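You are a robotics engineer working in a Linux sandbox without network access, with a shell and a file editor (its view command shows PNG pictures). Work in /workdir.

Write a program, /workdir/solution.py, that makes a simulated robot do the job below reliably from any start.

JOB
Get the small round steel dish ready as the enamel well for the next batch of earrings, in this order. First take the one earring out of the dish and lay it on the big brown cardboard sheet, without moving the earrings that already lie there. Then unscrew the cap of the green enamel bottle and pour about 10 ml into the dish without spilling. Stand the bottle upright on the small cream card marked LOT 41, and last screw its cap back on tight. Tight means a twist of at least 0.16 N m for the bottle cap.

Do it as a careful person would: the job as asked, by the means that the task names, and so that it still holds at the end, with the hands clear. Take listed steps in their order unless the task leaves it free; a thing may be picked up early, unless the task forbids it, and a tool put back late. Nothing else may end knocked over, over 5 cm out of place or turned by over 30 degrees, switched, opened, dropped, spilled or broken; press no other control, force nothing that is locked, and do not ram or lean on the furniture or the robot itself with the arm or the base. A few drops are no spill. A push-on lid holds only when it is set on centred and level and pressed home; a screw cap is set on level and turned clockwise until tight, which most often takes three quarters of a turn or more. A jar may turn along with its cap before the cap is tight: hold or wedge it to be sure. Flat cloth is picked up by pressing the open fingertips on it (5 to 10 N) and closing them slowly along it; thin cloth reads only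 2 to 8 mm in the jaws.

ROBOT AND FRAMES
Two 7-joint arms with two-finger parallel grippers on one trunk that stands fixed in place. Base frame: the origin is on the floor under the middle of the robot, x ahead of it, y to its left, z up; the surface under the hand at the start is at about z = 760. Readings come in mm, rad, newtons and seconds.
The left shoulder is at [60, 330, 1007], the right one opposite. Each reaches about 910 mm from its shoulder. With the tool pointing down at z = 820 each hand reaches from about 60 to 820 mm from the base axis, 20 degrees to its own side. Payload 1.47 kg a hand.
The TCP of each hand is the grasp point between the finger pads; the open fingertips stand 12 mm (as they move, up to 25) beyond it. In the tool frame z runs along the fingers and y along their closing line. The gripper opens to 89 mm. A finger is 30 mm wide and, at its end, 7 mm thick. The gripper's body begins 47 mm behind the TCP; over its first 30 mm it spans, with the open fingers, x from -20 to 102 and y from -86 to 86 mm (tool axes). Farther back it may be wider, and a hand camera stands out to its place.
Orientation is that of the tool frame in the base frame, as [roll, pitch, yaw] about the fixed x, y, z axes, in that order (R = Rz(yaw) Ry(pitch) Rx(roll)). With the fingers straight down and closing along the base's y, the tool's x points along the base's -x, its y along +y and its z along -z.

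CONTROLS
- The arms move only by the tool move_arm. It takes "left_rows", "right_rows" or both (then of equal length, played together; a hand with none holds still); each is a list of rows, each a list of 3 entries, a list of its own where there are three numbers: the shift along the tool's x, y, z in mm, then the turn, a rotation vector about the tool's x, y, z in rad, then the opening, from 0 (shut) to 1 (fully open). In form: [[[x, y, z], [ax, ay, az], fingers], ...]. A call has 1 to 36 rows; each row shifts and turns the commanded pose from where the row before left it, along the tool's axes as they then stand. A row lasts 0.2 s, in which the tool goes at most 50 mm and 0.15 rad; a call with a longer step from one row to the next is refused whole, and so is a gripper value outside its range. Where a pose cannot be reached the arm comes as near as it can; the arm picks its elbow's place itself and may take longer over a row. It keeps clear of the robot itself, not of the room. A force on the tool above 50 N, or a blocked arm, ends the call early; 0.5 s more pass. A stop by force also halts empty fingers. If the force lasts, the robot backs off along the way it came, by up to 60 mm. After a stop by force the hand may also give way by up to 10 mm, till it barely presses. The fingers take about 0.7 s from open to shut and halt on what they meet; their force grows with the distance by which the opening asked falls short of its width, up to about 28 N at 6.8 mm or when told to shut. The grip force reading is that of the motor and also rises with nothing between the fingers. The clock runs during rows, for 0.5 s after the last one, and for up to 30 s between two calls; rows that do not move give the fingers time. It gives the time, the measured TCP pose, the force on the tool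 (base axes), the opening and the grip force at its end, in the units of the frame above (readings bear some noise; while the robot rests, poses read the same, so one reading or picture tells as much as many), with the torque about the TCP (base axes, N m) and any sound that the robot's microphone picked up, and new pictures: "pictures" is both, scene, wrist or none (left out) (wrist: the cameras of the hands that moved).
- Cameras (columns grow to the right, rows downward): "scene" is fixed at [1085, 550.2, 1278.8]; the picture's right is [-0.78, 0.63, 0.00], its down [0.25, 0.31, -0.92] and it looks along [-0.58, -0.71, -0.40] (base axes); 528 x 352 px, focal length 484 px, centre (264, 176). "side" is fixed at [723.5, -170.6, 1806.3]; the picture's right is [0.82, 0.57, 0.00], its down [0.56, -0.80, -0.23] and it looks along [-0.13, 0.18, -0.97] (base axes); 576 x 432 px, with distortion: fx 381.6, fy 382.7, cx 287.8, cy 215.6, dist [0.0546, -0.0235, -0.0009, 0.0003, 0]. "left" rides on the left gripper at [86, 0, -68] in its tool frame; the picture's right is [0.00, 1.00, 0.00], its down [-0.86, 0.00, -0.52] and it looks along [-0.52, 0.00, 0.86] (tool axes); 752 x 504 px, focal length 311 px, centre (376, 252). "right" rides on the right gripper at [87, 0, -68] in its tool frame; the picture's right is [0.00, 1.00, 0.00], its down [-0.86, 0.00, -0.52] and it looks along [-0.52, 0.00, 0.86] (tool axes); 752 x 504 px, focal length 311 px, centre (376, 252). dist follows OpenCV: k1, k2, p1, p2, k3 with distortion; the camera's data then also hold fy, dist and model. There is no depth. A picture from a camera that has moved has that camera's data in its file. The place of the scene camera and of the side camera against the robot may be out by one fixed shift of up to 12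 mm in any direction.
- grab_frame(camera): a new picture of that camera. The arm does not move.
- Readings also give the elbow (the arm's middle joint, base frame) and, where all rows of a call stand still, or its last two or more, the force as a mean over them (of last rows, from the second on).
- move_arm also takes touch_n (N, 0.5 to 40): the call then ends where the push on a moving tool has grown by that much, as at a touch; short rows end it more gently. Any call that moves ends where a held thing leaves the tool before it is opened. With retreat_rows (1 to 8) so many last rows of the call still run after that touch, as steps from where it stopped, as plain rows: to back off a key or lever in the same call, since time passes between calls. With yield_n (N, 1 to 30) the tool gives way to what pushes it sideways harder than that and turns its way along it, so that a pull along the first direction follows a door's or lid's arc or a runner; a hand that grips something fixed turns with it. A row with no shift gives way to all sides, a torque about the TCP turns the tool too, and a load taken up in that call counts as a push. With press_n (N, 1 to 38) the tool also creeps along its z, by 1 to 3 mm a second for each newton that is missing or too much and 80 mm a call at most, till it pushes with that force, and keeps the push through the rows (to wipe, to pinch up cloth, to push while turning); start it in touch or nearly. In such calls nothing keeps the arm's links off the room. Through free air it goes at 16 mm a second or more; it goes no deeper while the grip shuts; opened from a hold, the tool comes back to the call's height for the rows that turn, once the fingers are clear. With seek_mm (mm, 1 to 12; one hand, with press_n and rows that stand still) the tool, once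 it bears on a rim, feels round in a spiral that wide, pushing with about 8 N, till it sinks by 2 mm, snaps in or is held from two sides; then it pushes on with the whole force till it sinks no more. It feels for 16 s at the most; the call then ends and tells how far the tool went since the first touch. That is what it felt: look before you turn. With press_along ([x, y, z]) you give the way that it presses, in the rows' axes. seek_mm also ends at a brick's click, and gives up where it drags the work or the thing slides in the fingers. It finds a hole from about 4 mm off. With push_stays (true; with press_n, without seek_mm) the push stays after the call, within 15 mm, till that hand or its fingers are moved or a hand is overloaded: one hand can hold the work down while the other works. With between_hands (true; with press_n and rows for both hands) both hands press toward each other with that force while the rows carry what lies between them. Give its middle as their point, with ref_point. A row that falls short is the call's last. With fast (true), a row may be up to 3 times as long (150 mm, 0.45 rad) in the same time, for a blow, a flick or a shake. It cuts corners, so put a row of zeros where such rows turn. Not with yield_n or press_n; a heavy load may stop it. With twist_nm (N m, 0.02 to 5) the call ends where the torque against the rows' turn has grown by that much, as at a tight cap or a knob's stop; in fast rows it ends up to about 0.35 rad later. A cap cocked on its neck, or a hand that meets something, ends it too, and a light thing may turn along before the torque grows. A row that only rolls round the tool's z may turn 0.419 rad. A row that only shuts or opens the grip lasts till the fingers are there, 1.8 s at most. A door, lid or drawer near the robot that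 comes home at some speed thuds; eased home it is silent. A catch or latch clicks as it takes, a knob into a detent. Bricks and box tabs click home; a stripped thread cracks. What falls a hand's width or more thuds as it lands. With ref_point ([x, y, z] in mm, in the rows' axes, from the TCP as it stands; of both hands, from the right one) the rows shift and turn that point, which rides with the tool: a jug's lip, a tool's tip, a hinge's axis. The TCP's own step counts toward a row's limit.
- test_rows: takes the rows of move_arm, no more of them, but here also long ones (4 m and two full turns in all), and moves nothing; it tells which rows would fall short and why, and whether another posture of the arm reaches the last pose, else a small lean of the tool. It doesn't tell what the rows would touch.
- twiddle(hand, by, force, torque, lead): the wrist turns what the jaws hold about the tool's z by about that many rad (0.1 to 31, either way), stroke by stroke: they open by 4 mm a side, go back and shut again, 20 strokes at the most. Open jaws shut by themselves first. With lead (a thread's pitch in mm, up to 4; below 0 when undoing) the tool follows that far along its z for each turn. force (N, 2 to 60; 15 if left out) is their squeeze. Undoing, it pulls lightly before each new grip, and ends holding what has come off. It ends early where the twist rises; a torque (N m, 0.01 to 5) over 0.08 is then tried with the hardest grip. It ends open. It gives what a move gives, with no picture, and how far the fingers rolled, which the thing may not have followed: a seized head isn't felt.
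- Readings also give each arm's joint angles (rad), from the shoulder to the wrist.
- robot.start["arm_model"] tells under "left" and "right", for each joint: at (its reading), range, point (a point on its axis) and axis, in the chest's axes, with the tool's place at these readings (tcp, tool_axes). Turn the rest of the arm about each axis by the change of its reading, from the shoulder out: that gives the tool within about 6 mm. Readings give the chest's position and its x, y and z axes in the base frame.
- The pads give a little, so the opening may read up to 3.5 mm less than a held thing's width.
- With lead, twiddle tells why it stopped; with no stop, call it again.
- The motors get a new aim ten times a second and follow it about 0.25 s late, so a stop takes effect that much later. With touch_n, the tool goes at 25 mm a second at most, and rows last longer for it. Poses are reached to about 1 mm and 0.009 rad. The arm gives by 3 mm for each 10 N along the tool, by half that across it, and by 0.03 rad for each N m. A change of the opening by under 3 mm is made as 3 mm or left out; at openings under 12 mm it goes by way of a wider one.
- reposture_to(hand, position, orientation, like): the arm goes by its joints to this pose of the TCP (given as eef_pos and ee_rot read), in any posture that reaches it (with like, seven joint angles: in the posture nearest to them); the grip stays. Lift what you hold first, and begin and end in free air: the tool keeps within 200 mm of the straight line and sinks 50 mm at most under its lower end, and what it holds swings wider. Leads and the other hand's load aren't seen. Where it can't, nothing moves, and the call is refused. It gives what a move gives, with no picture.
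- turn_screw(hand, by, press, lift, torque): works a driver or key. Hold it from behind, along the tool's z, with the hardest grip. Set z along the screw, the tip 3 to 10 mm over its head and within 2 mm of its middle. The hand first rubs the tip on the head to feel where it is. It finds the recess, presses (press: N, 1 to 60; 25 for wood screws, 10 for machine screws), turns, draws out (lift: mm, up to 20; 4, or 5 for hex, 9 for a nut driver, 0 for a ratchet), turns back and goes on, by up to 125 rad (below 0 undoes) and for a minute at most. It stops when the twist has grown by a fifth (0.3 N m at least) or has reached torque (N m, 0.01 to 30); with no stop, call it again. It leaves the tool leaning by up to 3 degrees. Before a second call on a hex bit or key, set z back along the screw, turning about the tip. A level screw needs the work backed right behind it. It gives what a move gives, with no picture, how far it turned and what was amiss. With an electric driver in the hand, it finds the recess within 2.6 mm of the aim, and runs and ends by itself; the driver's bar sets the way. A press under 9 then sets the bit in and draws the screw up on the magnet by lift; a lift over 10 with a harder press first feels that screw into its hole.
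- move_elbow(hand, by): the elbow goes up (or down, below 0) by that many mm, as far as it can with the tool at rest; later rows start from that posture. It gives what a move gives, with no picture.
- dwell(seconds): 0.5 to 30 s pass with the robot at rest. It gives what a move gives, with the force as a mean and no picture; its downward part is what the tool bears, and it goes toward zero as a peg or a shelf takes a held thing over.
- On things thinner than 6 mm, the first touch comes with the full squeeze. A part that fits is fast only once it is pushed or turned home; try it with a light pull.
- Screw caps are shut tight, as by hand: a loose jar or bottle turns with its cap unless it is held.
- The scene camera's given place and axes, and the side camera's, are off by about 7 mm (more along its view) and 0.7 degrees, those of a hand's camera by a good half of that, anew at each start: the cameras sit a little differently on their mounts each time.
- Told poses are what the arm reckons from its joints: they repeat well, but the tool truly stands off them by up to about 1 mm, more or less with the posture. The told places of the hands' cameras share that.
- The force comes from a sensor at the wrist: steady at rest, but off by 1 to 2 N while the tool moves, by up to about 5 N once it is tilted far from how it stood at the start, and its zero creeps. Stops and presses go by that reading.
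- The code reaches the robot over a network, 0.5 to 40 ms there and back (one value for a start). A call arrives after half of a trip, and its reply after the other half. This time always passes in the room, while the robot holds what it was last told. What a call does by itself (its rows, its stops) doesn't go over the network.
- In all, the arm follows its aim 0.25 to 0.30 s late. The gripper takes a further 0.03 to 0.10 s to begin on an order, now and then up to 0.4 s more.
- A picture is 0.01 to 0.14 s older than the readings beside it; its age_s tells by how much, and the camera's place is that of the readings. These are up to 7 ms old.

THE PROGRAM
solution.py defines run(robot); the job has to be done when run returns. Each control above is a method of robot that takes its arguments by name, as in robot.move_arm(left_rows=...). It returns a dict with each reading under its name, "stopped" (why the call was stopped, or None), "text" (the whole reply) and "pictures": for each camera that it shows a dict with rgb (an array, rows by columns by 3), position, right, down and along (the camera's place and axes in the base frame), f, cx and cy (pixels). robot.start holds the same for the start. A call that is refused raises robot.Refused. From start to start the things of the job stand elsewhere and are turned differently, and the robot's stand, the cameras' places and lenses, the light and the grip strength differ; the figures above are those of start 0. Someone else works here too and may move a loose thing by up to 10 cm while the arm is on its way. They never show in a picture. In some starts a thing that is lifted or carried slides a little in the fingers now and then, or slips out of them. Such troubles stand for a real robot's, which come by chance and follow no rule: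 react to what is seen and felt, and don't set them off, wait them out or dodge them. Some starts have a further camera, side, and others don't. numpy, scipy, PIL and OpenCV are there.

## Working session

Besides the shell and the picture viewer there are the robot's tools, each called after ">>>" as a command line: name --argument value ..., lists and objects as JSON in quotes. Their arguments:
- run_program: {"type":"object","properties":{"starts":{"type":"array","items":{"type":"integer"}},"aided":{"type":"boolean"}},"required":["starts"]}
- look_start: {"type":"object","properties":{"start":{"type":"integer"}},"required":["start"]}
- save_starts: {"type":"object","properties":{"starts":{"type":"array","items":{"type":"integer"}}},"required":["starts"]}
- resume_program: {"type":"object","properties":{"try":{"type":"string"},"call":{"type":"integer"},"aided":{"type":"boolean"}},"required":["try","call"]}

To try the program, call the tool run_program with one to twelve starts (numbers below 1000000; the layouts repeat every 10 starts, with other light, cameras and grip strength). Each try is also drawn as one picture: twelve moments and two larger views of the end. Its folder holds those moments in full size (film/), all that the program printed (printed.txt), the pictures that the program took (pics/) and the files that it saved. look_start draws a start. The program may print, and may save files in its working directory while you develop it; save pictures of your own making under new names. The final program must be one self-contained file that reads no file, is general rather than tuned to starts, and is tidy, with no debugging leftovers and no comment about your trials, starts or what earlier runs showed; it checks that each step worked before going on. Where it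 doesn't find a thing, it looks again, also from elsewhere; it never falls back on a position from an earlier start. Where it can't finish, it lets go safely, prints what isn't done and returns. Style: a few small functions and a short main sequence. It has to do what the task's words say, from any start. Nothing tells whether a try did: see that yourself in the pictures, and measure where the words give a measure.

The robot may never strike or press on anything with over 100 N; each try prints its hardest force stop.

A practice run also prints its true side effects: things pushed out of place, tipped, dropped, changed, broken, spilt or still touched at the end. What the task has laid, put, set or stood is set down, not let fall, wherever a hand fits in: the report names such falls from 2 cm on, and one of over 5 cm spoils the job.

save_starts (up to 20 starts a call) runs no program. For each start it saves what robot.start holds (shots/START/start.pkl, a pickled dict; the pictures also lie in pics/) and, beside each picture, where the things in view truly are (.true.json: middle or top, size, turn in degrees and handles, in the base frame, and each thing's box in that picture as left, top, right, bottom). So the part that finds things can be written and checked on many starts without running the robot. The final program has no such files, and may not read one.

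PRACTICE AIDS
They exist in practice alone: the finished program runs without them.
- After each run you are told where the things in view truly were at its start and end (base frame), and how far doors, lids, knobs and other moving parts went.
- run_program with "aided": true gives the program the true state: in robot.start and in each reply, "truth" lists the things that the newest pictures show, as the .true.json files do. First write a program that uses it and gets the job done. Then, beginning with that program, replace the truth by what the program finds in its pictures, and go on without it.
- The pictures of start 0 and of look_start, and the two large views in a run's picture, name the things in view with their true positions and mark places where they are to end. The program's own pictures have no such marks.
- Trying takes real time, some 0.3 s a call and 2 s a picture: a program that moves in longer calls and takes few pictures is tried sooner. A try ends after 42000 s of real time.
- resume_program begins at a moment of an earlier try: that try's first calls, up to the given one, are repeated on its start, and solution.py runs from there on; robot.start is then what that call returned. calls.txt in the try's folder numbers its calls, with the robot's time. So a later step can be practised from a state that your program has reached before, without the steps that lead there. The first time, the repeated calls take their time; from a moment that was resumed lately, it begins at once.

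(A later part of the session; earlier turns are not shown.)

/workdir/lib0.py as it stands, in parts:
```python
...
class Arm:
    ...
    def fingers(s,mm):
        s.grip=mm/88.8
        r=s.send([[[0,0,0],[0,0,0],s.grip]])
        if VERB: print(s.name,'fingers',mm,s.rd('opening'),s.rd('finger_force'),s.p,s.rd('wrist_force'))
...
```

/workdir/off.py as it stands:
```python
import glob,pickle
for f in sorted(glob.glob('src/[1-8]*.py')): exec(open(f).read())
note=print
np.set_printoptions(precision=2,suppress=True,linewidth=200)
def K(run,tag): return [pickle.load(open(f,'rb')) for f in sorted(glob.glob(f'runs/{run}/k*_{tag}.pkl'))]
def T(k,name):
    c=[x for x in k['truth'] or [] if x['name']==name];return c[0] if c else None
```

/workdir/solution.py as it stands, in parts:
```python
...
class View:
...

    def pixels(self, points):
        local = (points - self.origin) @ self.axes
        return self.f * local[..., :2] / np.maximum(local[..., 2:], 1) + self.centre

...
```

View /workdir/v/a.png

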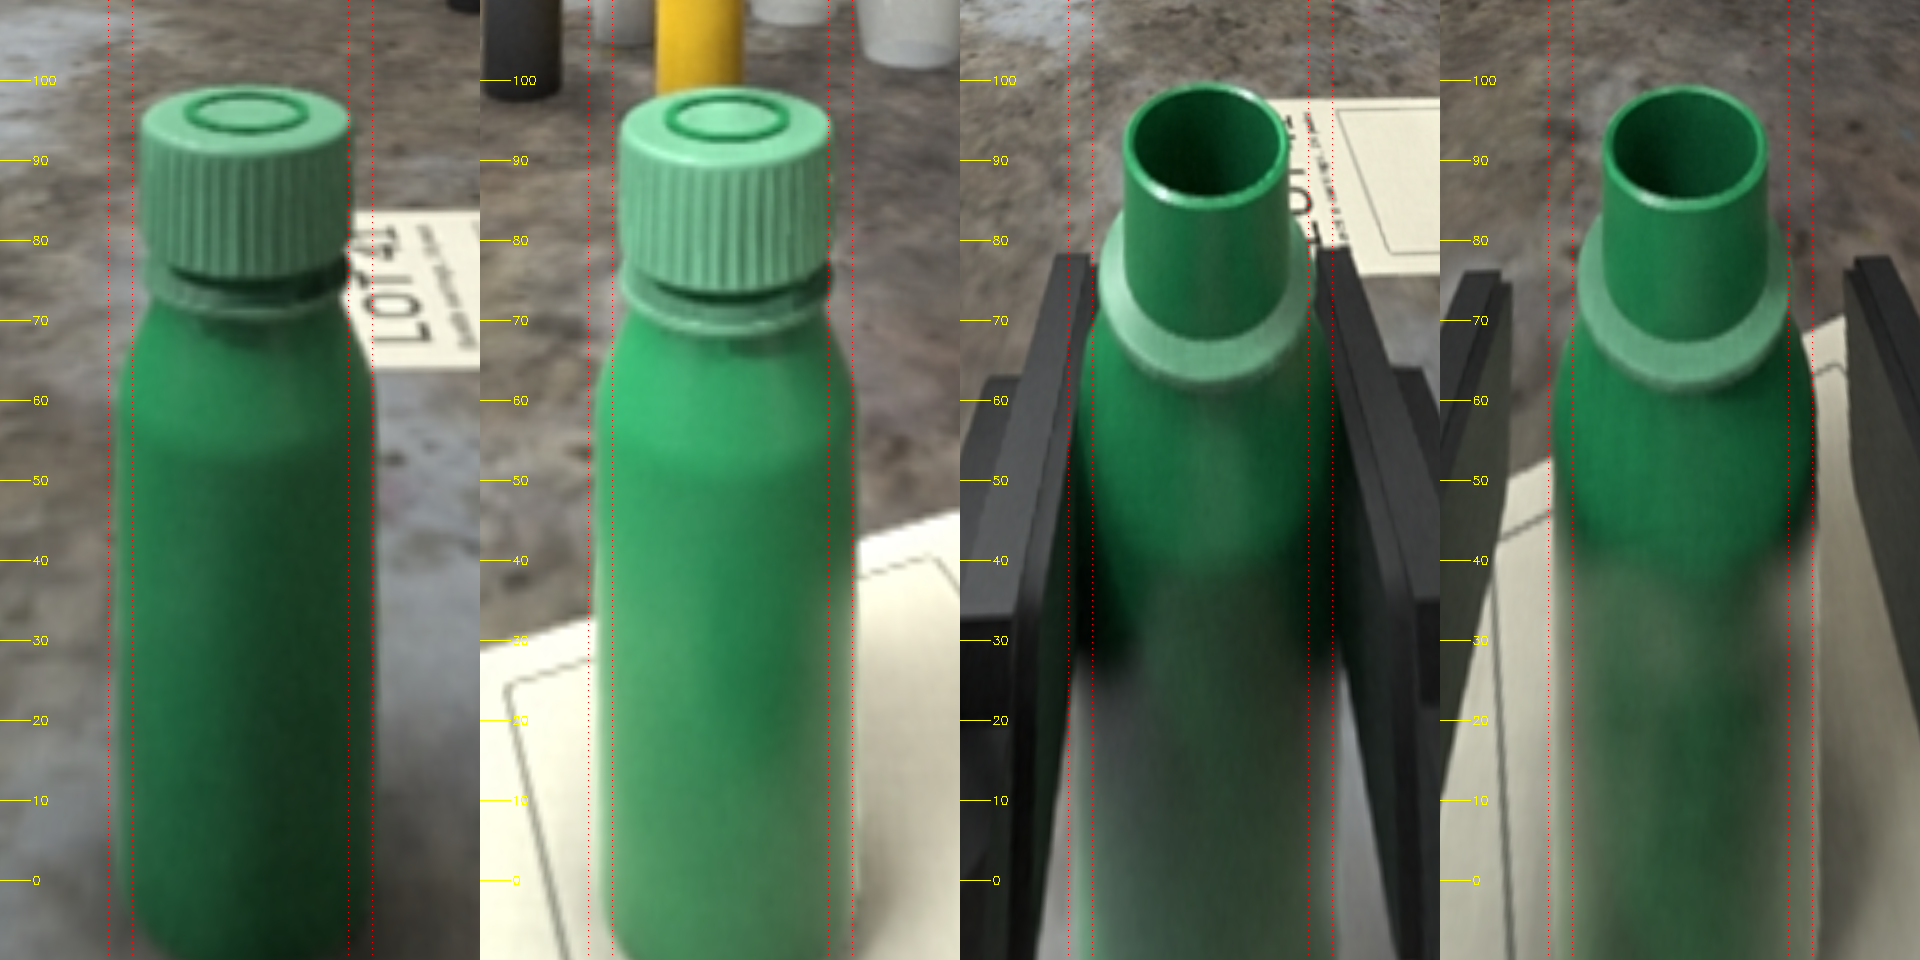

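```bash
cd /workdir; cat > src/1_arm.py <<'E'
"""Readies the steel dish as an enamel well: earring out, 10 ml in, bottle capped on its card.

Lengths are in mm and angles in degrees, in the base frame. A hand's attitude is (az, tilt):
the fingers lean by tilt from straight down toward the bearing az, with the camera on that side.
"""
import time

import cv2
import numpy as np
from scipy.optimize import least_squares, minimize
from scipy.spatial.transform import Rotation

TABLE, SHEET_TOP, DISH_FLOOR, DISH_RIM = 760.0, 763.5, 767.5, 787.0
DISH_RADIUS = 41.3
CARD_SIDES = (90, 130)
BODY = ((0, 15.0), (2, 16.2), (60, 16.2), (73, 11.5))  # (height, radius) along the bottle
CAPPED = (BODY, ((75, 13.2), (95, 13.2)))
UNCAPPED = (BODY, ((75, 13.3), (77, 13.3)), ((75, 10.3), (92, 10.3)))
TIP = 25.3  # how far the nearly shut fingertips stand beyond the TCP
FULL_OPENING = 88.8
CAMERA = np.array([87.0, 0.0, -68.0])
UP = np.array([0.0, 0.0, 1.0])
STILL = (np.zeros(3), np.zeros(3))


class Trouble(Exception):
    """A step could not be finished."""


def attitude(az, tilt):
    return Rotation.from_euler("ZY", [az, -tilt], degrees=True).as_matrix() @ np.diag([1.0, -1, -1])


def heading(az):
    return np.array([np.cos(np.radians(az)), np.sin(np.radians(az)), 0.0])


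def at(xy, z):
    return np.array([xy[0], xy[1], z], float)


def apart(a, b):
    return float(np.linalg.norm(np.subtract(a[:2], b[:2])))


def grid(centre, half, cell):
    """Points of a level square, x along the columns and y along the rows."""
    steps = np.arange(-half, half + cell / 2, cell)
    x, y = np.meshgrid(steps, steps)
    return np.dstack([x, y, 0 * x]) + centre


def blur(image, sigma):
    return cv2.GaussianBlur(image, (0, 0), sigma)


class View:
    """A picture of a hand's camera, corrected for the error of its mount and for its colour cast."""

    def __init__(self, picture, mount=np.zeros(6), tint=np.ones(3)):
        self.picture, self.rgb = picture, (picture["rgb"] / tint).astype(np.float32)
        told = np.column_stack([picture[key] for key in ("right", "down", "along")])
        self.axes = told @ Rotation.from_rotvec(mount[3:] / 1000).as_matrix()
        self.origin = picture["position"] + told @ mount[:3]
        self.f, self.centre = picture["f"], np.array([picture["cx"], picture["cy"]]) - 0.5

    def pixels(self, points):
        local = (points - self.origin) @ self.axes
        return self.f * local[..., :2] / np.maximum(local[..., 2:], 1) + self.centre

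    def points(self, pixels, z):
        flat = (pixels - self.centre) / self.f
        rays = np.concatenate([flat, np.ones_like(flat[..., :1])], -1) @ self.axes.T
        return self.origin + rays * (z - self.origin[2]) / rays[..., 2:]

    def sample(self, points):
        """The colours seen at a grid of points."""
        return cv2.remap(self.rgb, self.pixels(points).astype(np.float32), None, cv2.INTER_LINEAR)


class Hand:
    """One arm with its gripper and its camera; both hands share the newest readings."""

    def __init__(self, robot, name, readings):
        self.robot, self.name, self.readings = robot, name, readings
        self.side, self.least_az = (1, 150) if name == "left" else (-1, -150)
        self.gap = FULL_OPENING
        self.mount, self.tint = np.zeros(6), np.ones(3)

    def read(self, key):
        return np.array(self.readings[f"{self.name}_{key}"], float)

    @property
    def pos(self):
        return self.read("eef_pos")

    @property
    def axes(self):
        return Rotation.from_euler("xyz", self.read("ee_rot")).as_matrix()

    @property
    def angles(self):
        _, y, z = self.axes.T
        az = (np.degrees(np.arctan2(y[0], -y[1])) - self.least_az) % 360 + self.least_az
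        return az, np.degrees(np.arctan2(z @ heading(az), -z[2]))

    def play(self, rows, **options):
        """Runs the rows. With options, tells whether they stopped the hand; without, a stop is trouble."""
        for i in range(0, len(rows), 36):
            part = [[list(map(float, shift)), list(map(float, turn)), self.gap / FULL_OPENING] for shift, turn in rows[i:i + 36]]
            reply = self.robot.move_arm(**{f"{self.name}_rows": part}, pictures="none", **options)
            self.readings.update(reply)
            log(self, rows, options, reply)
            if reply["stopped"] and not options:
                raise Trouble(reply["stopped"])
            if reply["stopped"]:
                return True
        return False

    def go(self, pos=None, az=None, tilt=None, point=np.zeros(3), step=35, turn=7.5, **options):
        """Moves a point of the tool (the TCP if none is given) in a line to pos."""
        p, R = self.pos, self.axes
        start = np.r_[p + R @ point, self.angles]
        goal = np.r_[start[:3] if pos is None else pos, start[3] if az is None else az, start[4] if tilt is None else tilt]
        way = goal - start
        count = int(np.ceil(max(np.linalg.norm(way[:3]) / step, np.hypot(*way[3:]) / turn, 0.5)))
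        rows = []
        for share in np.arange(1, count + 1) / count:
            here = start + share * way
            S = attitude(*here[3:])
            q = here[:3] - S @ point
            rows.append((R.T @ (q - p), Rotation.from_matrix(R.T @ S).as_rotvec()))
            p, R = q, S
        aim(goal, p, R)
        return self.play(rows, **options)

    def reach(self, pos, az=None, tilt=None, point=np.zeros(3), step=20):
        """A move that has to arrive."""
        self.go(pos, az, tilt, point, step)
        if np.linalg.norm(self.pos + self.axes @ point - pos) > 8:
            raise Trouble(f"the {self.name} hand cannot reach {np.round(pos)}")

    def touch_down(self, depth, force):
        """Sinks slowly by up to depth; tells whether it met something."""
        return self.go(self.pos - depth * UP, step=1.5, touch_n=force)

    def rise(self, z):
        if self.pos[2] < z:
            self.go(at(self.pos, z), step=20)

    def roll(self, angle, turn, **options):
        """Turns about the fingers' axis, clockwise as seen from the wrist."""
        count = int(np.ceil(abs(angle) / turn))
        return self.play([(np.zeros(3), np.radians(angle / count) * UP)] * count, **options)

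    def grip(self, gap, **options):
        self.gap = gap
        self.play([STILL], **options)
        return float(self.read("opening"))

    def reposture(self, pos, az, tilt, like):
        turn = Rotation.from_matrix(attitude(az, tilt)).as_euler("xyz")
        self.readings.update(self.robot.reposture_to(
            hand=self.name, position=list(map(float, pos)), orientation=list(map(float, turn)), like=like))

    def look(self):
        reply = self.robot.grab_frame(camera=self.name)
        keep(self, reply)
        return View(reply["pictures"][self.name], self.mount, self.tint)

    def look_at(self, target, az, tilt, distance):
        """Takes a picture with the target well clear of the fingers."""
        sight = attitude(az, tilt) @ [-0.3, 0, 0.954]
        self.go(target - distance * sight, az, tilt, point=CAMERA, step=30, turn=7)
        return self.look()
E
cat > src/0_dev.py <<'E'
import pickle,os,sys
def note(*a):
    with open('log.txt','a') as f: print(*a,file=f)
LAST={}
def _r(v,n=1): return np.round(np.array(v,float),n).tolist()
def _who():
    f=sys._getframe(2);names=[]
    while f and f.f_code.co_name!='run':
        if f.f_code.co_name not in('look','look_at','play','go','reach','persist','<lambda>','<listcomp>'): names.append(f.f_code.co_name)
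        f=f.f_back
    return names
def aim(goal,p,R): LAST['aim']=(goal,p,R)
def log(h,rows,opt,reply):
    a=LAST.pop('aim',None);stop=reply['stopped'];who='/'.join(_who()[:2][::-1])
    snd=[l for l in reply['text'].split('\n') if 'sound' in l or 'heard' in l or 'went since' in l]
    if a:
        goal,p,R=a;e=h.pos-p;ang=np.degrees(Rotation.from_matrix(R.T@h.axes).magnitude())
        s=f"go {_r(goal,0)} {'SHORT ' if (np.linalg.norm(e)>4 or ang>2) and not stop else ''}err {_r(e)} {ang:.1f}"
    else: s=f"at {_r(h.pos)} {_r(h.angles,0)}"
    note(f"  {h.readings['clock']} {h.name[0]} {who} {s} gap {h.gap}>{h.read('opening')} F {_r(h.read('wrist_force'))} Mz {h.read('moment')[2]}",opt or '',('STOP '+stop.split(':',1)[-1][:70]) if stop else '',*snd)
def keep(h,reply):
    LAST['n']=LAST.get('n',0)+1;LAST['truth']=reply.get('truth');tag='-'.join(_who()[:2][::-1])
    pic=reply['pictures'][h.name]
    pickle.dump(dict(pic=pic,truth=reply.get('truth'),pos=h.pos,axes=h.axes,mount=h.mount,tint=h.tint,hand=h.name,opening=h.read('opening'),clock=h.readings['clock'],taken=reply.get('taken')),open(f"k{LAST['n']:03d}_{tag}.pkl",'wb'))
    for t in reply.get('truth') or []:
        if t['name'] in('green earring','green enamel bottle','steel dish','lot card','cardboard sheet'):
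            now=(*t['centre'],t['yaw'],t['tilt']);old=LAST.get(t['name'])
            if old is None or np.abs(np.subtract(old,now)).max()>2: note('     TRUE',t['name'],now);LAST[t['name']]=now
    note(f"    pic {LAST['n']} {tag} {reply.get('taken')}")
E
cat > src/2_calib.py <<'E'


def bench_pattern(view, points):
    """The bench's fine pattern as seen from above, and where the view truly shows it."""
    grey = view.sample(points).mean(2)
    u, v = np.moveaxis(view.pixels(points), -1, 0)
    clear = (u > 5) & (u < view.rgb.shape[1] - 5) & (v > 5) & (v < 270)
    return blur(grey, 1.2) - blur(grey, 7), clear


def peak_offset(three):
    return (three[0] - three[2]) / (2 * (three[0] - 2 * three[1] + three[2]) - 1e-9)


def matching_pixels(first, second, centre, size=20, reach=18):
    """Pairs of pixels at which two views show the same spot of the bench."""
    points = grid(centre, 260, 1.0)
    (a, clear_a), (b, clear_b) = bench_pattern(first, points), bench_pattern(second, points)
    pairs, wide = [], size + reach
    for row in range(wide, len(points) - wide, 20):
        for col in range(wide, len(points) - wide, 20):
            patch = np.s_[row - size:row + size + 1, col - size:col + size + 1]
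            if not (clear_a[patch].all() and clear_b[patch].all()):
                continue
            around = b[row - wide:row + wide + 1, col - wide:col + wide + 1]
            score = cv2.matchTemplate(around, a[patch], cv2.TM_CCOEFF_NORMED)
            y, x = np.unravel_index(score.argmax(), score.shape)
            if score[y, x] > 0.7 and 0 < min(x, y) and max(x, y) < 2 * reach:
                shift = [x - reach + peak_offset(score[y, x - 1:x + 2]), y - reach + peak_offset(score[y - 1:y + 2, x]), 0]
                pairs.append((first.pixels(points[row, col]), second.pixels(points[row, col] + shift)))
    return np.reshape(pairs, (-1, 2, 2))


def fit_mount(pictures, centre):
    """The shift (mm) and turn (mrad) of a camera on its mount that make its pictures of the bench agree."""
    mount = np.zeros(6)
    for _ in range(2):
        views = [View(picture, mount) for picture in pictures]
        pairs = {(i, j): matching_pixels(views[i], views[j], centre) for i in range(len(views)) for j in range(i)}

        def misfit(m):
            views = [View(picture, m) for picture in pictures]
            gaps = [views[j].pixels(views[i].points(p[:, 0], TABLE)) - p[:, 1] for (i, j), p in pairs.items()]
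            return np.r_[np.concatenate(gaps).ravel(), m / 10]

        mount = least_squares(misfit, mount, loss="soft_l1", f_scale=0.5).x
    note('calib',np.round(mount,1),[len(p) for p in pairs.values()],'med',np.median(np.abs(misfit(mount))).round(2))
    return mount


def bench_tint(pictures):
    """The colour in which a camera shows the grey bench."""
    colours = np.concatenate([picture["rgb"][:270:4, ::4].reshape(-1, 3) for picture in pictures]) + 1.0
    return np.median(colours / colours.mean(1, keepdims=True), axis=0)
E
python - <<'E'
import re
s=open('/workdir/src/1_arm.py').read()
s=s.replace('''        self.picture, self.rgb = picture, (picture["rgb"] / tint).astype(np.float32)
''','''        self.picture, self.tint = picture, tint
''').replace('''    def pixels(self, points):''','''    @cached_property
    def rgb(self):
        return (self.picture["rgb"] / self.tint).astype(np.float32)

    def pixels(self, points):''').replace('import time\n','import time\nfrom functools import cached_property\n')
open('/workdir/src/1_arm.py','w').write(s)
E
cat > src/3_see.py <<'E'


def outlines(mask, least_area):
    """The outlines of a mask's larger patches, the largest first."""
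    found, _ = cv2.findContours(mask.astype(np.uint8), cv2.RETR_EXTERNAL, cv2.CHAIN_APPROX_SIMPLE)
    return sorted((c for c in found if cv2.contourArea(c) >= least_area), key=cv2.contourArea, reverse=True)


def best_point(points, score):
    return points[np.unravel_index(score.argmax(), score.shape)]


def find_dish(view, near, half=230):
    """The middle of the dish's rim: where the edges of the picture run round a circle of its size."""
    points = grid(at(near, DISH_RIM), half, 1.0)
    grey = np.log(view.sample(points).mean(2) + 10)
    edges = (cv2.Sobel(grey, -1, 1, 0) + 1j * cv2.Sobel(grey, -1, 0, 1)) ** 2
    edges /= abs(edges) + 0.05
    spoke = grid(np.zeros(3), 45, 1.0) @ [1, 1j, 0]
    ring = np.exp(-(abs(spoke) - DISH_RADIUS) ** 2 + 2j * np.angle(spoke))
    score = sum(cv2.filter2D(part(edges).astype(float), -1, part(ring), borderType=cv2.BORDER_CONSTANT) for part in (np.real, np.imag))
    score /= abs(ring).sum()
    note('      dish',best_point(points, score),score.max().round(2))
    return best_point(points, score) if score.max() > 0.45 else None


def find_card(view, near):
    """The middle of the bright rectangle of the card's size."""
    points = grid(at(near, TABLE), 280, 1.0)
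    grey = view.sample(points).mean(2)
    for level in range(230, 80, -10):
        bright = cv2.morphologyEx((grey > level).astype(np.uint8), cv2.MORPH_OPEN, np.ones((3, 3)))
        for outline in outlines(bright, 0.8 * np.prod(CARD_SIDES)):
            middle, sides, _ = cv2.minAreaRect(outline)
            if np.abs(np.sort(sides) - CARD_SIDES).max() < 7:
                note('      card',(points[0, 0] + at(middle, 0)).round(1),np.round(sides),level)
                return points[0, 0] + at(middle, 0)
    return None


def is_cardboard(colours):
    red, green, blue = np.moveaxis(colours, -1, 0)
    return (red - blue > 0.12 * (red + blue) + 2) & (abs(2 * green - red - blue) < 0.55 * (red - blue))


def find_free_spot(view, near):
    """The place nearest to near that has bare cardboard all round it."""
    points = grid(at(near, SHEET_TOP), 330, 1.0)
    bare = cv2.medianBlur(is_cardboard(blur(view.sample(points), 1.0)).astype(np.uint8), 7)
    room = cv2.distanceTransform(np.pad(bare, 1), cv2.DIST_L2, 5)[1:-1, 1:-1]
    score = np.where(room >= 42, -np.linalg.norm(points - at(near, SHEET_TOP), axis=2), -np.inf)
    note('      spot',best_point(points, score),room.max().round())
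    return best_point(points, score) if room.max() >= 42 else None


def find_stone(view, near, half=130):
    """The earring's green stone, the only small green speck about."""
    points = grid(near, half, 0.5)
    red, green, blue = np.moveaxis(blur(view.sample(points), 1.5), -1, 0)
    greenness = (green - np.maximum(red, blue)) / (green + 30)
    speck = greenness - cv2.morphologyEx(greenness.clip(0), cv2.MORPH_OPEN, np.ones((17, 17)))
    speck[blur((greenness > 0.1).astype(np.float32), 14) > 0.15] = 0
    note('      stone',best_point(points, speck),speck.max().round(2))
    return best_point(points, speck) if speck.max() > 0.12 else None


def earring_pose(view, stone):
    """The middle of the earring and the bearing of its straight wire, from the loop beside the stone."""
    colours = view.sample(grid(stone, 20, 0.25))
    thin = np.linalg.norm(blur(colours, 1.0) - cv2.medianBlur(colours.clip(0, 255).astype(np.uint8), 17), axis=2)
    thin = blur(np.minimum(thin, 25), 2.5)
    loop = np.r_[np.linspace(-4, 5, 10) - 9.5j, 5.3 - 1j * np.linspace(3, 9, 7), -4 - 5.3j + 4.3j * np.exp(1j * np.linspace(0.3, 3, 12))]

    def fit(pose):
        az, flip = pose
        wire = 80.5 + 80.5j + 4 * (flip * loop.real + 1j * loop.imag) * np.exp(1j * np.radians(az))
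        return thin[wire.imag.astype(int), wire.real.astype(int)].mean()

    az, flip = max(((az, flip) for az in range(0, 360, 4) for flip in (1, -1)), key=fit)
    note('      earring',az,flip,fit((az,flip)).round(1))
    return stone - 1.2 * flip * heading(az) - 3.8 * heading(az + 90), az


def is_bottle_green(colours):
    red, green, blue = np.moveaxis(colours, -1, 0)
    return (green - red > 0.16 * green + 3) & (green - blue > 0.1 * green) & (blue - red > -0.1 * green)


def shadow(view, shape, foot, axis=UP):
    """The part of the picture that a round thing of this shape covers."""
    across = np.linalg.svd([axis])[2][1:]
    circle = np.array([heading(az)[:2] for az in range(0, 360, 12)]) @ across
    canvas = np.zeros(view.rgb.shape[:2], np.uint8)
    for part in shape:
        corners = view.pixels(np.concatenate([foot + height * axis + radius * circle for height, radius in part]))
        hull = cv2.convexHull((16 * corners.clip(-2000, 3000)).astype(np.int32))
        cv2.fillConvexPoly(canvas, hull, 1, cv2.LINE_8, 4)
    return canvas


def find_bottle(view, near, shape=CAPPED):
    """The foot of the standing green bottle, from where its outline covers the most green."""
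    green = is_bottle_green(blur(view.rgb, 0.7))
    gain = blur(np.where(green, 1, -0.3).astype(np.float32), 0.8)
    for patch in outlines(green, 150)[:3]:
        guess = view.points(patch.reshape(-1, 2).mean(0), TABLE + 55)[:2]
        if apart(guess, near) > 400:
            continue
        fit = minimize(lambda xy: -cv2.sumElems(gain * shadow(view, shape, at(xy, TABLE)))[0], guess, method="Nelder-Mead",
                       options={"initial_simplex": guess + [[-8, -5], [8, -5], [0, 9]], "xatol": 0.1, "fatol": 5})
        covered = shadow(view, shape, at(fit.x, TABLE))
        halo = cv2.dilate(covered, np.ones((21, 21))) - cv2.dilate(covered, np.ones((5, 5)))
        note('      bottle',fit.x.round(1),green[covered > 0].mean().round(2),green[halo > 0].mean().round(2))
        if green[covered > 0].mean() > 0.55 and green[halo > 0].mean() < 0.15:
            return at(fit.x, TABLE)
    return None
E
cat > t7.py <<'E'
exec(open('off.py').read())
import time
for s in (0,3,5,8):
    run=f'009_start{s}';print('=====',s)
    st=pickle.load(open(f'shots/{s}/start.pkl','rb'))
    cal={}
    for h,tag,y in(('right','calR',-100),('left','calL',120)):
        pics=[k['pic'] for k in K(run,tag)]+[st['pictures'][h]]
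        cal[h]=(fit_mount(pics,np.array([520,y,TABLE])),bench_tint(pics));print(cal[h][1])
    for f in sorted(glob.glob(f'runs/{run}/k*.pkl')):
        k=pickle.load(open(f,'rb'));tag=f.split('_')[-1][:-4];v=View(k['pic'],*cal[k['hand']]);t0=time.time()
        tr=lambda n:(T(k,n) or {}).get('centre')
        print(f[-16:],end=' ')
        if tag in('calR','dish','calL'):
            print('true dish',tr('steel dish'),'card',tr('lot card'),'sheet',tr('cardboard sheet'),'bot',tr('green enamel bottle'))
            find_dish(v,[560,-60]);find_card(v,[520,0]);find_free_spot(v,[590,-60]);find_bottle(v,[650,150])
        elif tag in('ear','laid','empty'):
            print('true',tr('steel dish'),T(k,'green earring'));find_dish(v,[560,-60])
            st_=find_stone(v,at(tr('green earring') if tag=='laid' else [600,-80],766 if tag=='laid' else 770))
            if st_ is not None: print('     ',earring_pose(v,st_))
        elif tag in('bot','botnear','side','top','inhand'):
            print('true',tr('green enamel bottle'));find_bottle(v,k['pos'])
        else: print()
E
python t7.py 2>&1 | cut -c1-210
```

```text
===== 0
calib [-2.2  0.2 -4.7 -1.3 -4.1  0.8] [86, 184, 88, 158, 127, 114] med 0.17
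[1.06 1.01 0.93]
calib [-5.9  2.2  7.3  0.  -1.9 -0.2] [120, 206, 119, 194, 153, 149] med 0.2
[1.06 1.01 0.92]
t0/k001_calR.pkl true dish [590.0, -60.0, 774.0] card [480.0, 20.0, 760.0] sheet [758.0, -184.0, 762.0] bot [639.0, 145.0, 806.0]
      dish [592. -61. 787.] 0.79
      card [481.   20.5 760. ] [ 89. 130.] 200
      spot [697.  -99.  763.5] 72.0
      bottle [640.4 146. ] 0.99 0.0
t0/k002_calR.pkl true dish [590.0, -60.0, 774.0] card [480.0, 20.0, 760.0] sheet [758.0, -184.0, 762.0] bot [639.0, 145.0, 806.0]
      dish [592. -61. 787.] 0.83
      spot [ 698.  -100.   763.5] 73.0
t0/k003_calR.pkl true dish [590.0, -60.0, 774.0] card [480.0, 20.0, 760.0] sheet [758.0, -184.0, 762.0] bot [639.0, 145.0, 806.0]
      dish [592. -61. 787.] 0.77
      card [481.  21. 760.] [ 90. 130.] 180
      spot [ 260.  -390.   763.5] 19.0
      bottle [639.2 145.6] 0.98 0.0
t0/k004_dish.pkl true dish [590.0, -60.0, 774.0] card [480.0, 20.0, 760.0] sheet [758.0, -184.0, 762.0] bot [639.0, 145.0, 806.0]
      dish [592. -60. 787.] 0.79
      card [480.   18.5 760. ] [ 85. 130.] 190
      spot [698.  -99.  763.5] 69.0
rt0/k005_ear.pkl true [590.0, -60.0, 774.0] {'name': 'green earring', 'centre': [590.0, -61.0, 769.0], 'size': [15.0, 17.0, 6.0], 'yaw': 90.0, 'tilt': 14, 'foot_top_z': [764.0, 774.0]}
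      dish [591. -60. 787.] 0.71
      stone [592.5 -55.  770. ] 0.29
      earring 356 1 16.6
      (array([591.04, -58.71, 770.  ]), 356)
rt0/k006_ear.pkl true [590.0, -60.0, 774.0] {'name': 'green earring', 'centre': [590.0, -61.0, 769.0], 'size': [15.0, 17.0, 6.0], 'yaw': 90.0, 'tilt': 14, 'foot_top_z': [764.0, 774.0]}
      dish [590. -61. 787.] 0.57
      stone [592.5 -55.  770. ] 0.28
      earring 320 -1 11.4
      (array([590.98, -58.68, 770.  ]), 320)
t0/k007_held.pkl 
t0/k008_spot.pkl 
t0/k009_laid.pkl true [591.0, -59.0, 774.0] {'name': 'green earring', 'centre': [691.0, -196.0, 765.0], 'size': [15.0, 17.0, 6.0], 'yaw': 95.0, 'tilt': 14, 'foot_top_z': [761.0, 770.0]}
      dish [ 773. -193.  787.] 0.18
      stone [ 692.  -190.5  766. ] 0.29
      earring 0 1 13.1
      (array([ 690.8, -194.3,  766. ]), 0)
0/k010_empty.pkl true [591.0, -59.0, 774.0] {'name': 'green earring', 'centre': [691.0, -196.0, 765.0], 'size': [15.0, 17.0, 6.0], 'yaw': 95.0, 'tilt': 14, 'foot_top_z': [761.0, 770.0]}
      dish [592. -59. 787.] 0.73
      stone [ 693. -190.  770.] 0.33
      earring 308 -1 10.5
      (array([ 690.74, -193.29,  770.  ]), 308)
t0/k011_calL.pkl true dish [591.0, -59.0, 774.0] card [480.0, 20.0, 760.0] sheet [758.0, -184.0, 762.0] bot [639.0, 145.0, 806.0]
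      dish [592. -58. 787.] 0.74
      card [480.5  19.5 760. ] [ 89. 129.] 230
      spot [ 696.  -126.   763.5] 53.0
      bottle [637.5 144.6] 1.0 0.0
t0/k012_calL.pkl true dish [591.0, -59.0, 774.0] card [480.0, 20.0, 760.0] sheet [758.0, -184.0, 762.0] bot [639.0, 145.0, 806.0]
      dish [504.  29. 787.] 0.36
      card [480.5  19.  760. ] [ 88. 129.] 210
      spot [ 260.  -390.   763.5] 5.0
      bottle [639.5 144.6] 1.0 0.0
t0/k013_calL.pkl true dish [591.0, -59.0, 774.0] card [480.0, 20.0, 760.0] sheet [758.0, -184.0, 762.0] bot [639.0, 145.0, 806.0]
      dish [591. -58. 787.] 0.73
      card [480.   19.5 760. ] [ 89. 128.] 210
      spot [ 260.  -390.   763.5] 25.0
      bottle [636.  144.7] 0.98 0.0
rt0/k014_bot.pkl true [639.0, 145.0, 806.0]
      bottle [639.3 144.4] 1.0 0.0
rt0/k015_bot.pkl true [639.0, 145.0, 806.0]
      bottle [639.7 145. ] 0.9 0.0
k016_botnear.pkl true [639.0, 145.0, 806.0]
      bottle [639.8 144.8] 0.82 0.0
0/k017_carry.pkl 
0/k018_carry.pkl 
t0/k019_side.pkl true [390.0, -150.0, 806.0]
      bottle [ 390.7 -148.5] 0.98 0.0
/k020_inhand.pkl true [390.0, -149.0, 806.0]
      bottle [ 390.6 -149.7] 0.94 0.11
rt0/k021_top.pkl true [390.0, -150.0, 806.0]
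      bottle [ 389.4 -150.3] 0.86 0.02
rt0/k022_off.pkl 
rt0/k023_off.pkl 
rt0/k024_cap.pkl 
rt0/k025_cap.pkl 
t0/k026_open.pkl 
===== 3
calib [ 3.4  4.2  9.5  2.9 -4.7  2.9] [155, 155, 198, 6, 4, 4] med 0.07
[1.05 0.99 0.96]
calib [-0.1 -0.3  4.9 -3.   0.8  1.3] [121, 206, 132, 138, 132, 92] med 0.18
[1.06 1.   0.94]
t3/k001_calR.pkl true dish [640.0, -110.0, 774.0] card [530.0, -30.0, 760.0] sheet [808.0, -233.0, 762.0] bot [875.0, 190.0, 806.0]
      dish [ 639. -110.  787.] 0.82
      card [528.5 -29.5 760. ] [ 89. 129.] 230
      spot [ 744.  -149.   763.5] 64.0
t3/k002_calR.pkl true dish [640.0, -110.0, 774.0] card [530.0, -30.0, 760.0] sheet [808.0, -233.0, 762.0] bot [875.0, 190.0, 806.0]
      dish [ 639. -110.  787.] 0.82
      card [528.5 -29.5 760. ] [ 89. 129.] 210
      spot [ 745.  -148.   763.5] 75.0
      bottle [872.6 188.8] 0.95 0.0
t3/k003_calR.pkl true dish [640.0, -110.0, 774.0] card [530.0, -30.0, 760.0] sheet [808.0, -233.0, 762.0] bot [875.0, 190.0, 806.0]
      dish [ 639. -110.  787.] 0.83
      card [528.5 -29.5 760. ] [ 89. 129.] 230
      spot [ 745.  -148.   763.5] 75.0
      bottle [873.1 188.9] 0.96 0.0
t3/k004_dish.pkl true dish [640.0, -110.0, 774.0] card [530.0, -30.0, 760.0] sheet [808.0, -233.0, 762.0] bot [875.0, 190.0, 806.0]
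      dish [ 637. -110.  787.] 0.6
      card [528.5 -29.5 760. ] [ 89. 129.] 220
      spot [ 744.  -216.   763.5] 51.0
      bottle [872.3 188.5] 0.95 0.0
rt3/k005_ear.pkl true [640.0, -110.0, 774.0] {'name': 'green earring', 'centre': [640.0, -110.0, 769.0], 'size': [15.0, 17.0, 6.0], 'yaw': 90.0, 'tilt': 14, 'foot_top_z': [764.0, 774.0]}
      dish [ 637. -110.  787.] 0.59
      stone [ 641.5 -105.   770. ] 0.2
      earring 344 1 10.9
      (array([ 639.3 , -108.32,  770.  ]), 344)
rt3/k006_ear.pkl true [640.0, -110.0, 774.0] {'name': 'green earring', 'centre': [640.0, -110.0, 769.0], 'size': [15.0, 17.0, 6.0], 'yaw': 90.0, 'tilt': 14, 'foot_top_z': [764.0, 774.0]}
      dish [ 640. -110.  787.] 0.55
      stone [ 641.5 -104.5  770. ] 0.31
      earring 320 -1 11.9
      (array([ 639.98, -108.18,  770.  ]), 320)
t3/k007_held.pkl 
t3/k008_spot.pkl 
t3/k009_laid.pkl true [640.0, -109.0, 774.0] {'name': 'green earring', 'centre': [742.0, -246.0, 765.0], 'size': [15.0, 17.0, 6.0], 'yaw': -99.0, 'tilt': 166, 'foot_top_z': [761.0, 770.0]}
      dish [ 742. -172.  787.] 0.23
      stone [ 742.  -251.5  766. ] 0.33
      earring 180 -1 13.7
      (array([ 740.8, -247.7,  766. ]), 180)
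3/k010_empty.pkl true [640.0, -109.0, 774.0] {'name': 'green earring', 'centre': [742.0, -246.0, 765.0], 'size': [15.0, 17.0, 6.0], 'yaw': -99.0, 'tilt': 166, 'foot_top_z': [761.0, 770.0]}
      dish [ 742. -171.  787.] 0.2
      stone [ 667. -121.  770.] 0.0
t3/k011_calL.pkl true dish [640.0, -109.0, 774.0] card [530.0, -30.0, 760.0] sheet [808.0, -233.0, 762.0] bot [875.0, 190.0, 806.0]
      dish [ 642. -110.  787.] 0.72
      card [531.5 -30.5 760. ] [ 89. 129.] 210
      spot [ 747.  -176.   763.5] 53.0
      bottle [876.5 191.4] 0.97 0.0
t3/k012_calL.pkl true dish [640.0, -109.0, 774.0] card [530.0, -30.0, 760.0] sheet [808.0, -233.0, 762.0] bot [875.0, 190.0, 806.0]
      dish [721.  16. 787.] 0.21
      spot [ 260.  -390.   763.5] 4.0
      bottle [874.5 190.8] 0.96 0.0
t3/k013_calL.pkl true dish [640.0, -109.0, 774.0] card [530.0, -30.0, 760.0] sheet [808.0, -233.0, 762.0] bot [875.0, 190.0, 806.0]
      dish [ 641. -109.  787.] 0.73
      card [531.5 -31.  760. ] [ 90. 129.] 220
      spot [ 260.  -390.   763.5] 3.0
rt3/k014_bot.pkl true [875.0, 190.0, 806.0]
      bottle [876.5 191.4] 0.97 0.0
rt3/k015_bot.pkl true [875.0, 190.0, 806.0]
      bottle [875.9 190. ] 0.99 0.0
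k016_botnear.pkl true [875.0, 190.0, 806.0]
      bottle [876.7 190.2] 0.95 0.0
3/k017_carry.pkl 
3/k018_carry.pkl 
t3/k019_side.pkl true [389.0, -151.0, 806.0]
      bottle [ 388.1 -150. ] 0.99 0.0
/k020_inhand.pkl true [389.0, -151.0, 806.0]
      bottle [ 388.6 -151.3] 0.94 0.14
rt3/k021_top.pkl true [389.0, -151.0, 806.0]
      bottle [ 388.5 -152.3] 0.83 0.03
rt3/k022_off.pkl 
rt3/k023_off.pkl 
rt3/k024_cap.pkl 
rt3/k025_cap.pkl 
t3/k026_open.pkl 
===== 5
calib [-0.4 -0.1  1.7 -0.5 -2.8 -7.6] [64, 181, 74, 137, 104, 109] med 0.28
[1.07 0.99 0.93]
calib [0.  1.5 2.1 7.8 5.9 9.2] [105, 197, 119, 153, 112, 108] med 0.18
[1.07 0.99 0.94]
t5/k001_calR.pkl true dish [590.0, -110.0, 774.0] card [471.0, 8.0, 760.0] sheet [758.0, -233.0, 762.0] bot [887.0, 88.0, 806.0]
      dish [ 592. -110.  787.] 0.86
      card [471.7   8.5 760. ] [ 90. 129.] 200
      spot [ 696.  -149.   763.5] 62.0
      bottle [890.8  90.4] 0.98 0.0
t5/k002_calR.pkl true dish [590.0, -110.0, 774.0] card [471.0, 8.0, 760.0] sheet [758.0, -233.0, 762.0] bot [887.0, 88.0, 806.0]
      dish [ 591. -110.  787.] 0.82
      spot [ 697.  -148.   763.5] 62.0
t5/k003_calR.pkl true dish [590.0, -110.0, 774.0] card [471.0, 8.0, 760.0] sheet [758.0, -233.0, 762.0] bot [887.0, 88.0, 806.0]
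      dish [ 591. -110.  787.] 0.76
      card [470.8   8.6 760. ] [ 90. 130.] 180
      spot [ 260.  -390.   763.5] 19.0
t5/k004_dish.pkl true dish [590.0, -110.0, 774.0] card [471.0, 8.0, 760.0] sheet [758.0, -233.0, 762.0] bot [887.0, 88.0, 806.0]
      dish [ 590. -109.  787.] 0.78
      spot [ 698.  -148.   763.5] 70.0
rt5/k005_ear.pkl true [590.0, -110.0, 774.0] {'name': 'green earring', 'centre': [590.0, -110.0, 769.0], 'size': [15.0, 17.0, 6.0], 'yaw': 90.0, 'tilt': 14, 'foot_top_z': [764.0, 774.0]}
      dish [ 590. -110.  787.] 0.71
      stone [ 591.5 -104.5  770. ] 0.3
      earring 0 1 15.6
      (array([ 590.3, -108.3,  770. ]), 0)
rt5/k006_ear.pkl true [590.0, -110.0, 774.0] {'name': 'green earring', 'centre': [590.0, -110.0, 769.0], 'size': [15.0, 17.0, 6.0], 'yaw': 90.0, 'tilt': 14, 'foot_top_z': [764.0, 774.0]}
      dish [ 589. -110.  787.] 0.56
      stone [ 590. -104.  770.] 0.23
      earring 0 1 12.8
      (array([ 588.8, -107.8,  770. ]), 0)
t5/k007_held.pkl 
t5/k008_spot.pkl 
t5/k009_laid.pkl true [592.0, -104.0, 774.0] {'name': 'green earring', 'centre': [692.0, -243.0, 765.0], 'size': [15.0, 17.0, 6.0], 'yaw': 97.0, 'tilt': 14, 'foot_top_z': [761.0, 770.0]}
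      dish [ 698. -172.  787.] 0.19
      stone [ 693.5 -237.   766. ] 0.28
      earring 0 1 12.2
      (array([ 692.3, -240.8,  766. ]), 0)
5/k010_empty.pkl true [592.0, -104.0, 774.0] {'name': 'green earring', 'centre': [692.0, -243.0, 765.0], 'size': [15.0, 17.0, 6.0], 'yaw': 97.0, 'tilt': 14, 'foot_top_z': [761.0, 770.0]}
      dish [ 592. -104.  787.] 0.71
      stone [ 520. -206.  770.] 0.02
t5/k011_calL.pkl true dish [592.0, -104.0, 774.0] card [471.0, 8.0, 760.0] sheet [758.0, -234.0, 762.0] bot [887.0, 88.0, 806.0]
      dish [ 591. -107.  787.] 0.76
      card [470.7   6.3 760. ] [ 90. 130.] 230
      spot [ 695.  -152.   763.5] 61.0
      bottle [889.7  82.5] 0.96 0.0
t5/k012_calL.pkl true dish [592.0, -104.0, 774.0] card [471.0, 8.0, 760.0] sheet [758.0, -234.0, 762.0] bot [887.0, 88.0, 806.0]
      dish [474.  37. 787.] 0.34
      spot [ 260.  -390.   763.5] 4.0
      bottle [889.5  82.5] 0.94 0.0
t5/k013_calL.pkl true dish [592.0, -104.0, 774.0] card [471.0, 8.0, 760.0] sheet [758.0, -234.0, 762.0] bot [887.0, 88.0, 806.0]
      dish [ 589. -106.  787.] 0.8
      card [470.7   6.6 760. ] [ 90. 130.] 230
      spot [ 260.  -390.   763.5] 34.0
rt5/k014_bot.pkl true [887.0, 88.0, 806.0]
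      bottle [890.1  84.9] 0.98 0.0
rt5/k015_bot.pkl true [887.0, 88.0, 806.0]
      bottle [888.8  86.3] 0.98 0.0
k016_botnear.pkl true [887.0, 88.0, 806.0]
      bottle [888.8  86.6] 0.98 0.0
5/k017_carry.pkl 
5/k018_carry.pkl 
t5/k019_side.pkl true [390.0, -150.0, 806.0]
      bottle [ 389.5 -147.5] 0.99 0.0
/k020_inhand.pkl true [390.0, -150.0, 806.0]
      bottle [ 391.  -149.4] 0.92 0.11
rt5/k021_top.pkl true [390.0, -150.0, 806.0]
      bottle [ 389.3 -150.8] 0.83 0.02
rt5/k022_off.pkl 
rt5/k023_off.pkl 
rt5/k024_cap.pkl 
rt5/k025_cap.pkl 
t5/k026_open.pkl 
===== 8
calib [ 4.  -0.9  3.8  0.6  2.2  3.2] [66, 184, 76, 183, 107, 160] med 0.13
[1.15 1.   0.84]
calib [ 1.6 -3.9  6.2  0.   0.9 -6.7] [99, 184, 119, 171, 128, 125] med 0.15
[1.11 1.02 0.87]
t8/k001_calR.pkl true dish [590.0, -60.0, 774.0] card [480.0, 20.0, 760.0] sheet [758.0, -184.0, 762.0] bot [587.0, 220.0, 806.0]
      dish [589. -60. 787.] 0.8
      card [480.5  20.5 760. ] [ 89. 129.] 190
      spot [695.  -98.  763.5] 74.0
      bottle [586.6 220.1] 0.99 0.0
t8/k002_calR.pkl true dish [590.0, -60.0, 774.0] card [480.0, 20.0, 760.0] sheet [758.0, -184.0, 762.0] bot [587.0, 220.0, 806.0]
      dish [590. -60. 787.] 0.81
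      spot [ 696.  -101.   763.5] 74.0
t8/k003_calR.pkl true dish [590.0, -60.0, 774.0] card [480.0, 20.0, 760.0] sheet [758.0, -184.0, 762.0] bot [587.0, 220.0, 806.0]
      dish [589. -60. 787.] 0.79
      card [480.  21. 760.] [ 90. 130.] 180
      spot [ 260.  -390.   763.5] 18.0
      bottle [586.4 220.5] 0.97 0.0
t8/k004_dish.pkl true dish [590.0, -60.0, 774.0] card [480.0, 20.0, 760.0] sheet [758.0, -184.0, 762.0] bot [587.0, 220.0, 806.0]
      dish [590. -60. 787.] 0.76
      spot [697.  -99.  763.5] 72.0
rt8/k005_ear.pkl true [590.0, -60.0, 774.0] {'name': 'green earring', 'centre': [590.0, -61.0, 769.0], 'size': [15.0, 17.0, 6.0], 'yaw': 90.0, 'tilt': 14, 'foot_top_z': [764.0, 774.0]}
      dish [590. -60. 787.] 0.66
      stone [591.5 -54.5 770. ] 0.31
      earring 356 1 16.5
      (array([590.04, -58.21, 770.  ]), 356)
rt8/k006_ear.pkl true [590.0, -60.0, 774.0] {'name': 'green earring', 'centre': [590.0, -61.0, 769.0], 'size': [15.0, 17.0, 6.0], 'yaw': 90.0, 'tilt': 14, 'foot_top_z': [764.0, 774.0]}
      dish [589. -60. 787.] 0.55
      stone [592.5 -54.5 770. ] 0.26
      earring 344 1 11.7
      (array([590.3 , -57.82, 770.  ]), 344)
t8/k007_held.pkl 
t8/k008_spot.pkl 
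t8/k009_laid.pkl true [591.0, -47.0, 774.0] {'name': 'green earring', 'centre': [691.0, -191.0, 765.0], 'size': [15.0, 17.0, 6.0], 'yaw': 98.0, 'tilt': 14, 'foot_top_z': [761.0, 770.0]}
      dish [ 698. -122.  787.] 0.2
      stone [ 693. -185.  766.] 0.34
      earring 0 1 13.4
      (array([ 691.8, -188.8,  766. ]), 0)
8/k010_empty.pkl true [591.0, -47.0, 774.0] {'name': 'green earring', 'centre': [691.0, -191.0, 765.0], 'size': [15.0, 17.0, 6.0], 'yaw': 98.0, 'tilt': 14, 'foot_top_z': [761.0, 770.0]}
      dish [592. -47. 787.] 0.68
      stone [ 690.5 -183.   770. ] 0.34
      earring 320 -1 10.6
      (array([ 688.98, -186.68,  770.  ]), 320)
t8/k011_calL.pkl true dish [591.0, -47.0, 774.0] card [480.0, 20.0, 760.0] sheet [758.0, -184.0, 762.0] bot [587.0, 220.0, 806.0]
      dish [593. -47. 787.] 0.77
      card [481.5  19.5 760. ] [ 89. 129.] 200
      spot [ 697.  -138.   763.5] 54.0
      bottle [587.9 220. ] 1.0 0.0
t8/k012_calL.pkl true dish [591.0, -47.0, 774.0] card [480.0, 20.0, 760.0] sheet [758.0, -184.0, 762.0] bot [587.0, 220.0, 806.0]
      dish [504.  29. 787.] 0.34
      card [481.   19.5 760. ] [130.  89.] 220
      spot [ 260.  -390.   763.5] 3.0
      bottle [587.6 219.4] 1.0 0.0
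t8/k013_calL.pkl true dish [591.0, -47.0, 774.0] card [480.0, 20.0, 760.0] sheet [758.0, -184.0, 762.0] bot [587.0, 220.0, 806.0]
      dish [592. -47. 787.] 0.82
      card [481.5  19.5 760. ] [ 89. 129.] 210
      spot [ 260.  -390.   763.5] 30.0
      bottle [588.6 219.4] 1.0 0.0
rt8/k014_bot.pkl true [587.0, 220.0, 806.0]
      bottle [588.6 219.6] 0.99 0.0
rt8/k015_bot.pkl true [587.0, 220.0, 806.0]
      bottle [588.2 219.7] 0.97 0.0
k016_botnear.pkl true [587.0, 220.0, 806.0]
      bottle [587.5 219.9] 0.96 0.0
8/k017_carry.pkl 
8/k018_carry.pkl 
t8/k019_side.pkl true [390.0, -150.0, 806.0]
      bottle [ 389.8 -148. ] 0.97 0.0
/k020_inhand.pkl true [390.0, -150.0, 806.0]
      bottle [ 389.9 -149.5] 0.87 0.11
rt8/k021_top.pkl true [390.0, -150.0, 806.0]
      bottle [ 389.4 -151.1] 0.84 0.03
rt8/k022_off.pkl 
rt8/k023_off.pkl 
rt8/k024_cap.pkl 
rt8/k025_cap.pkl 
t8/k026_open.pkl 
```

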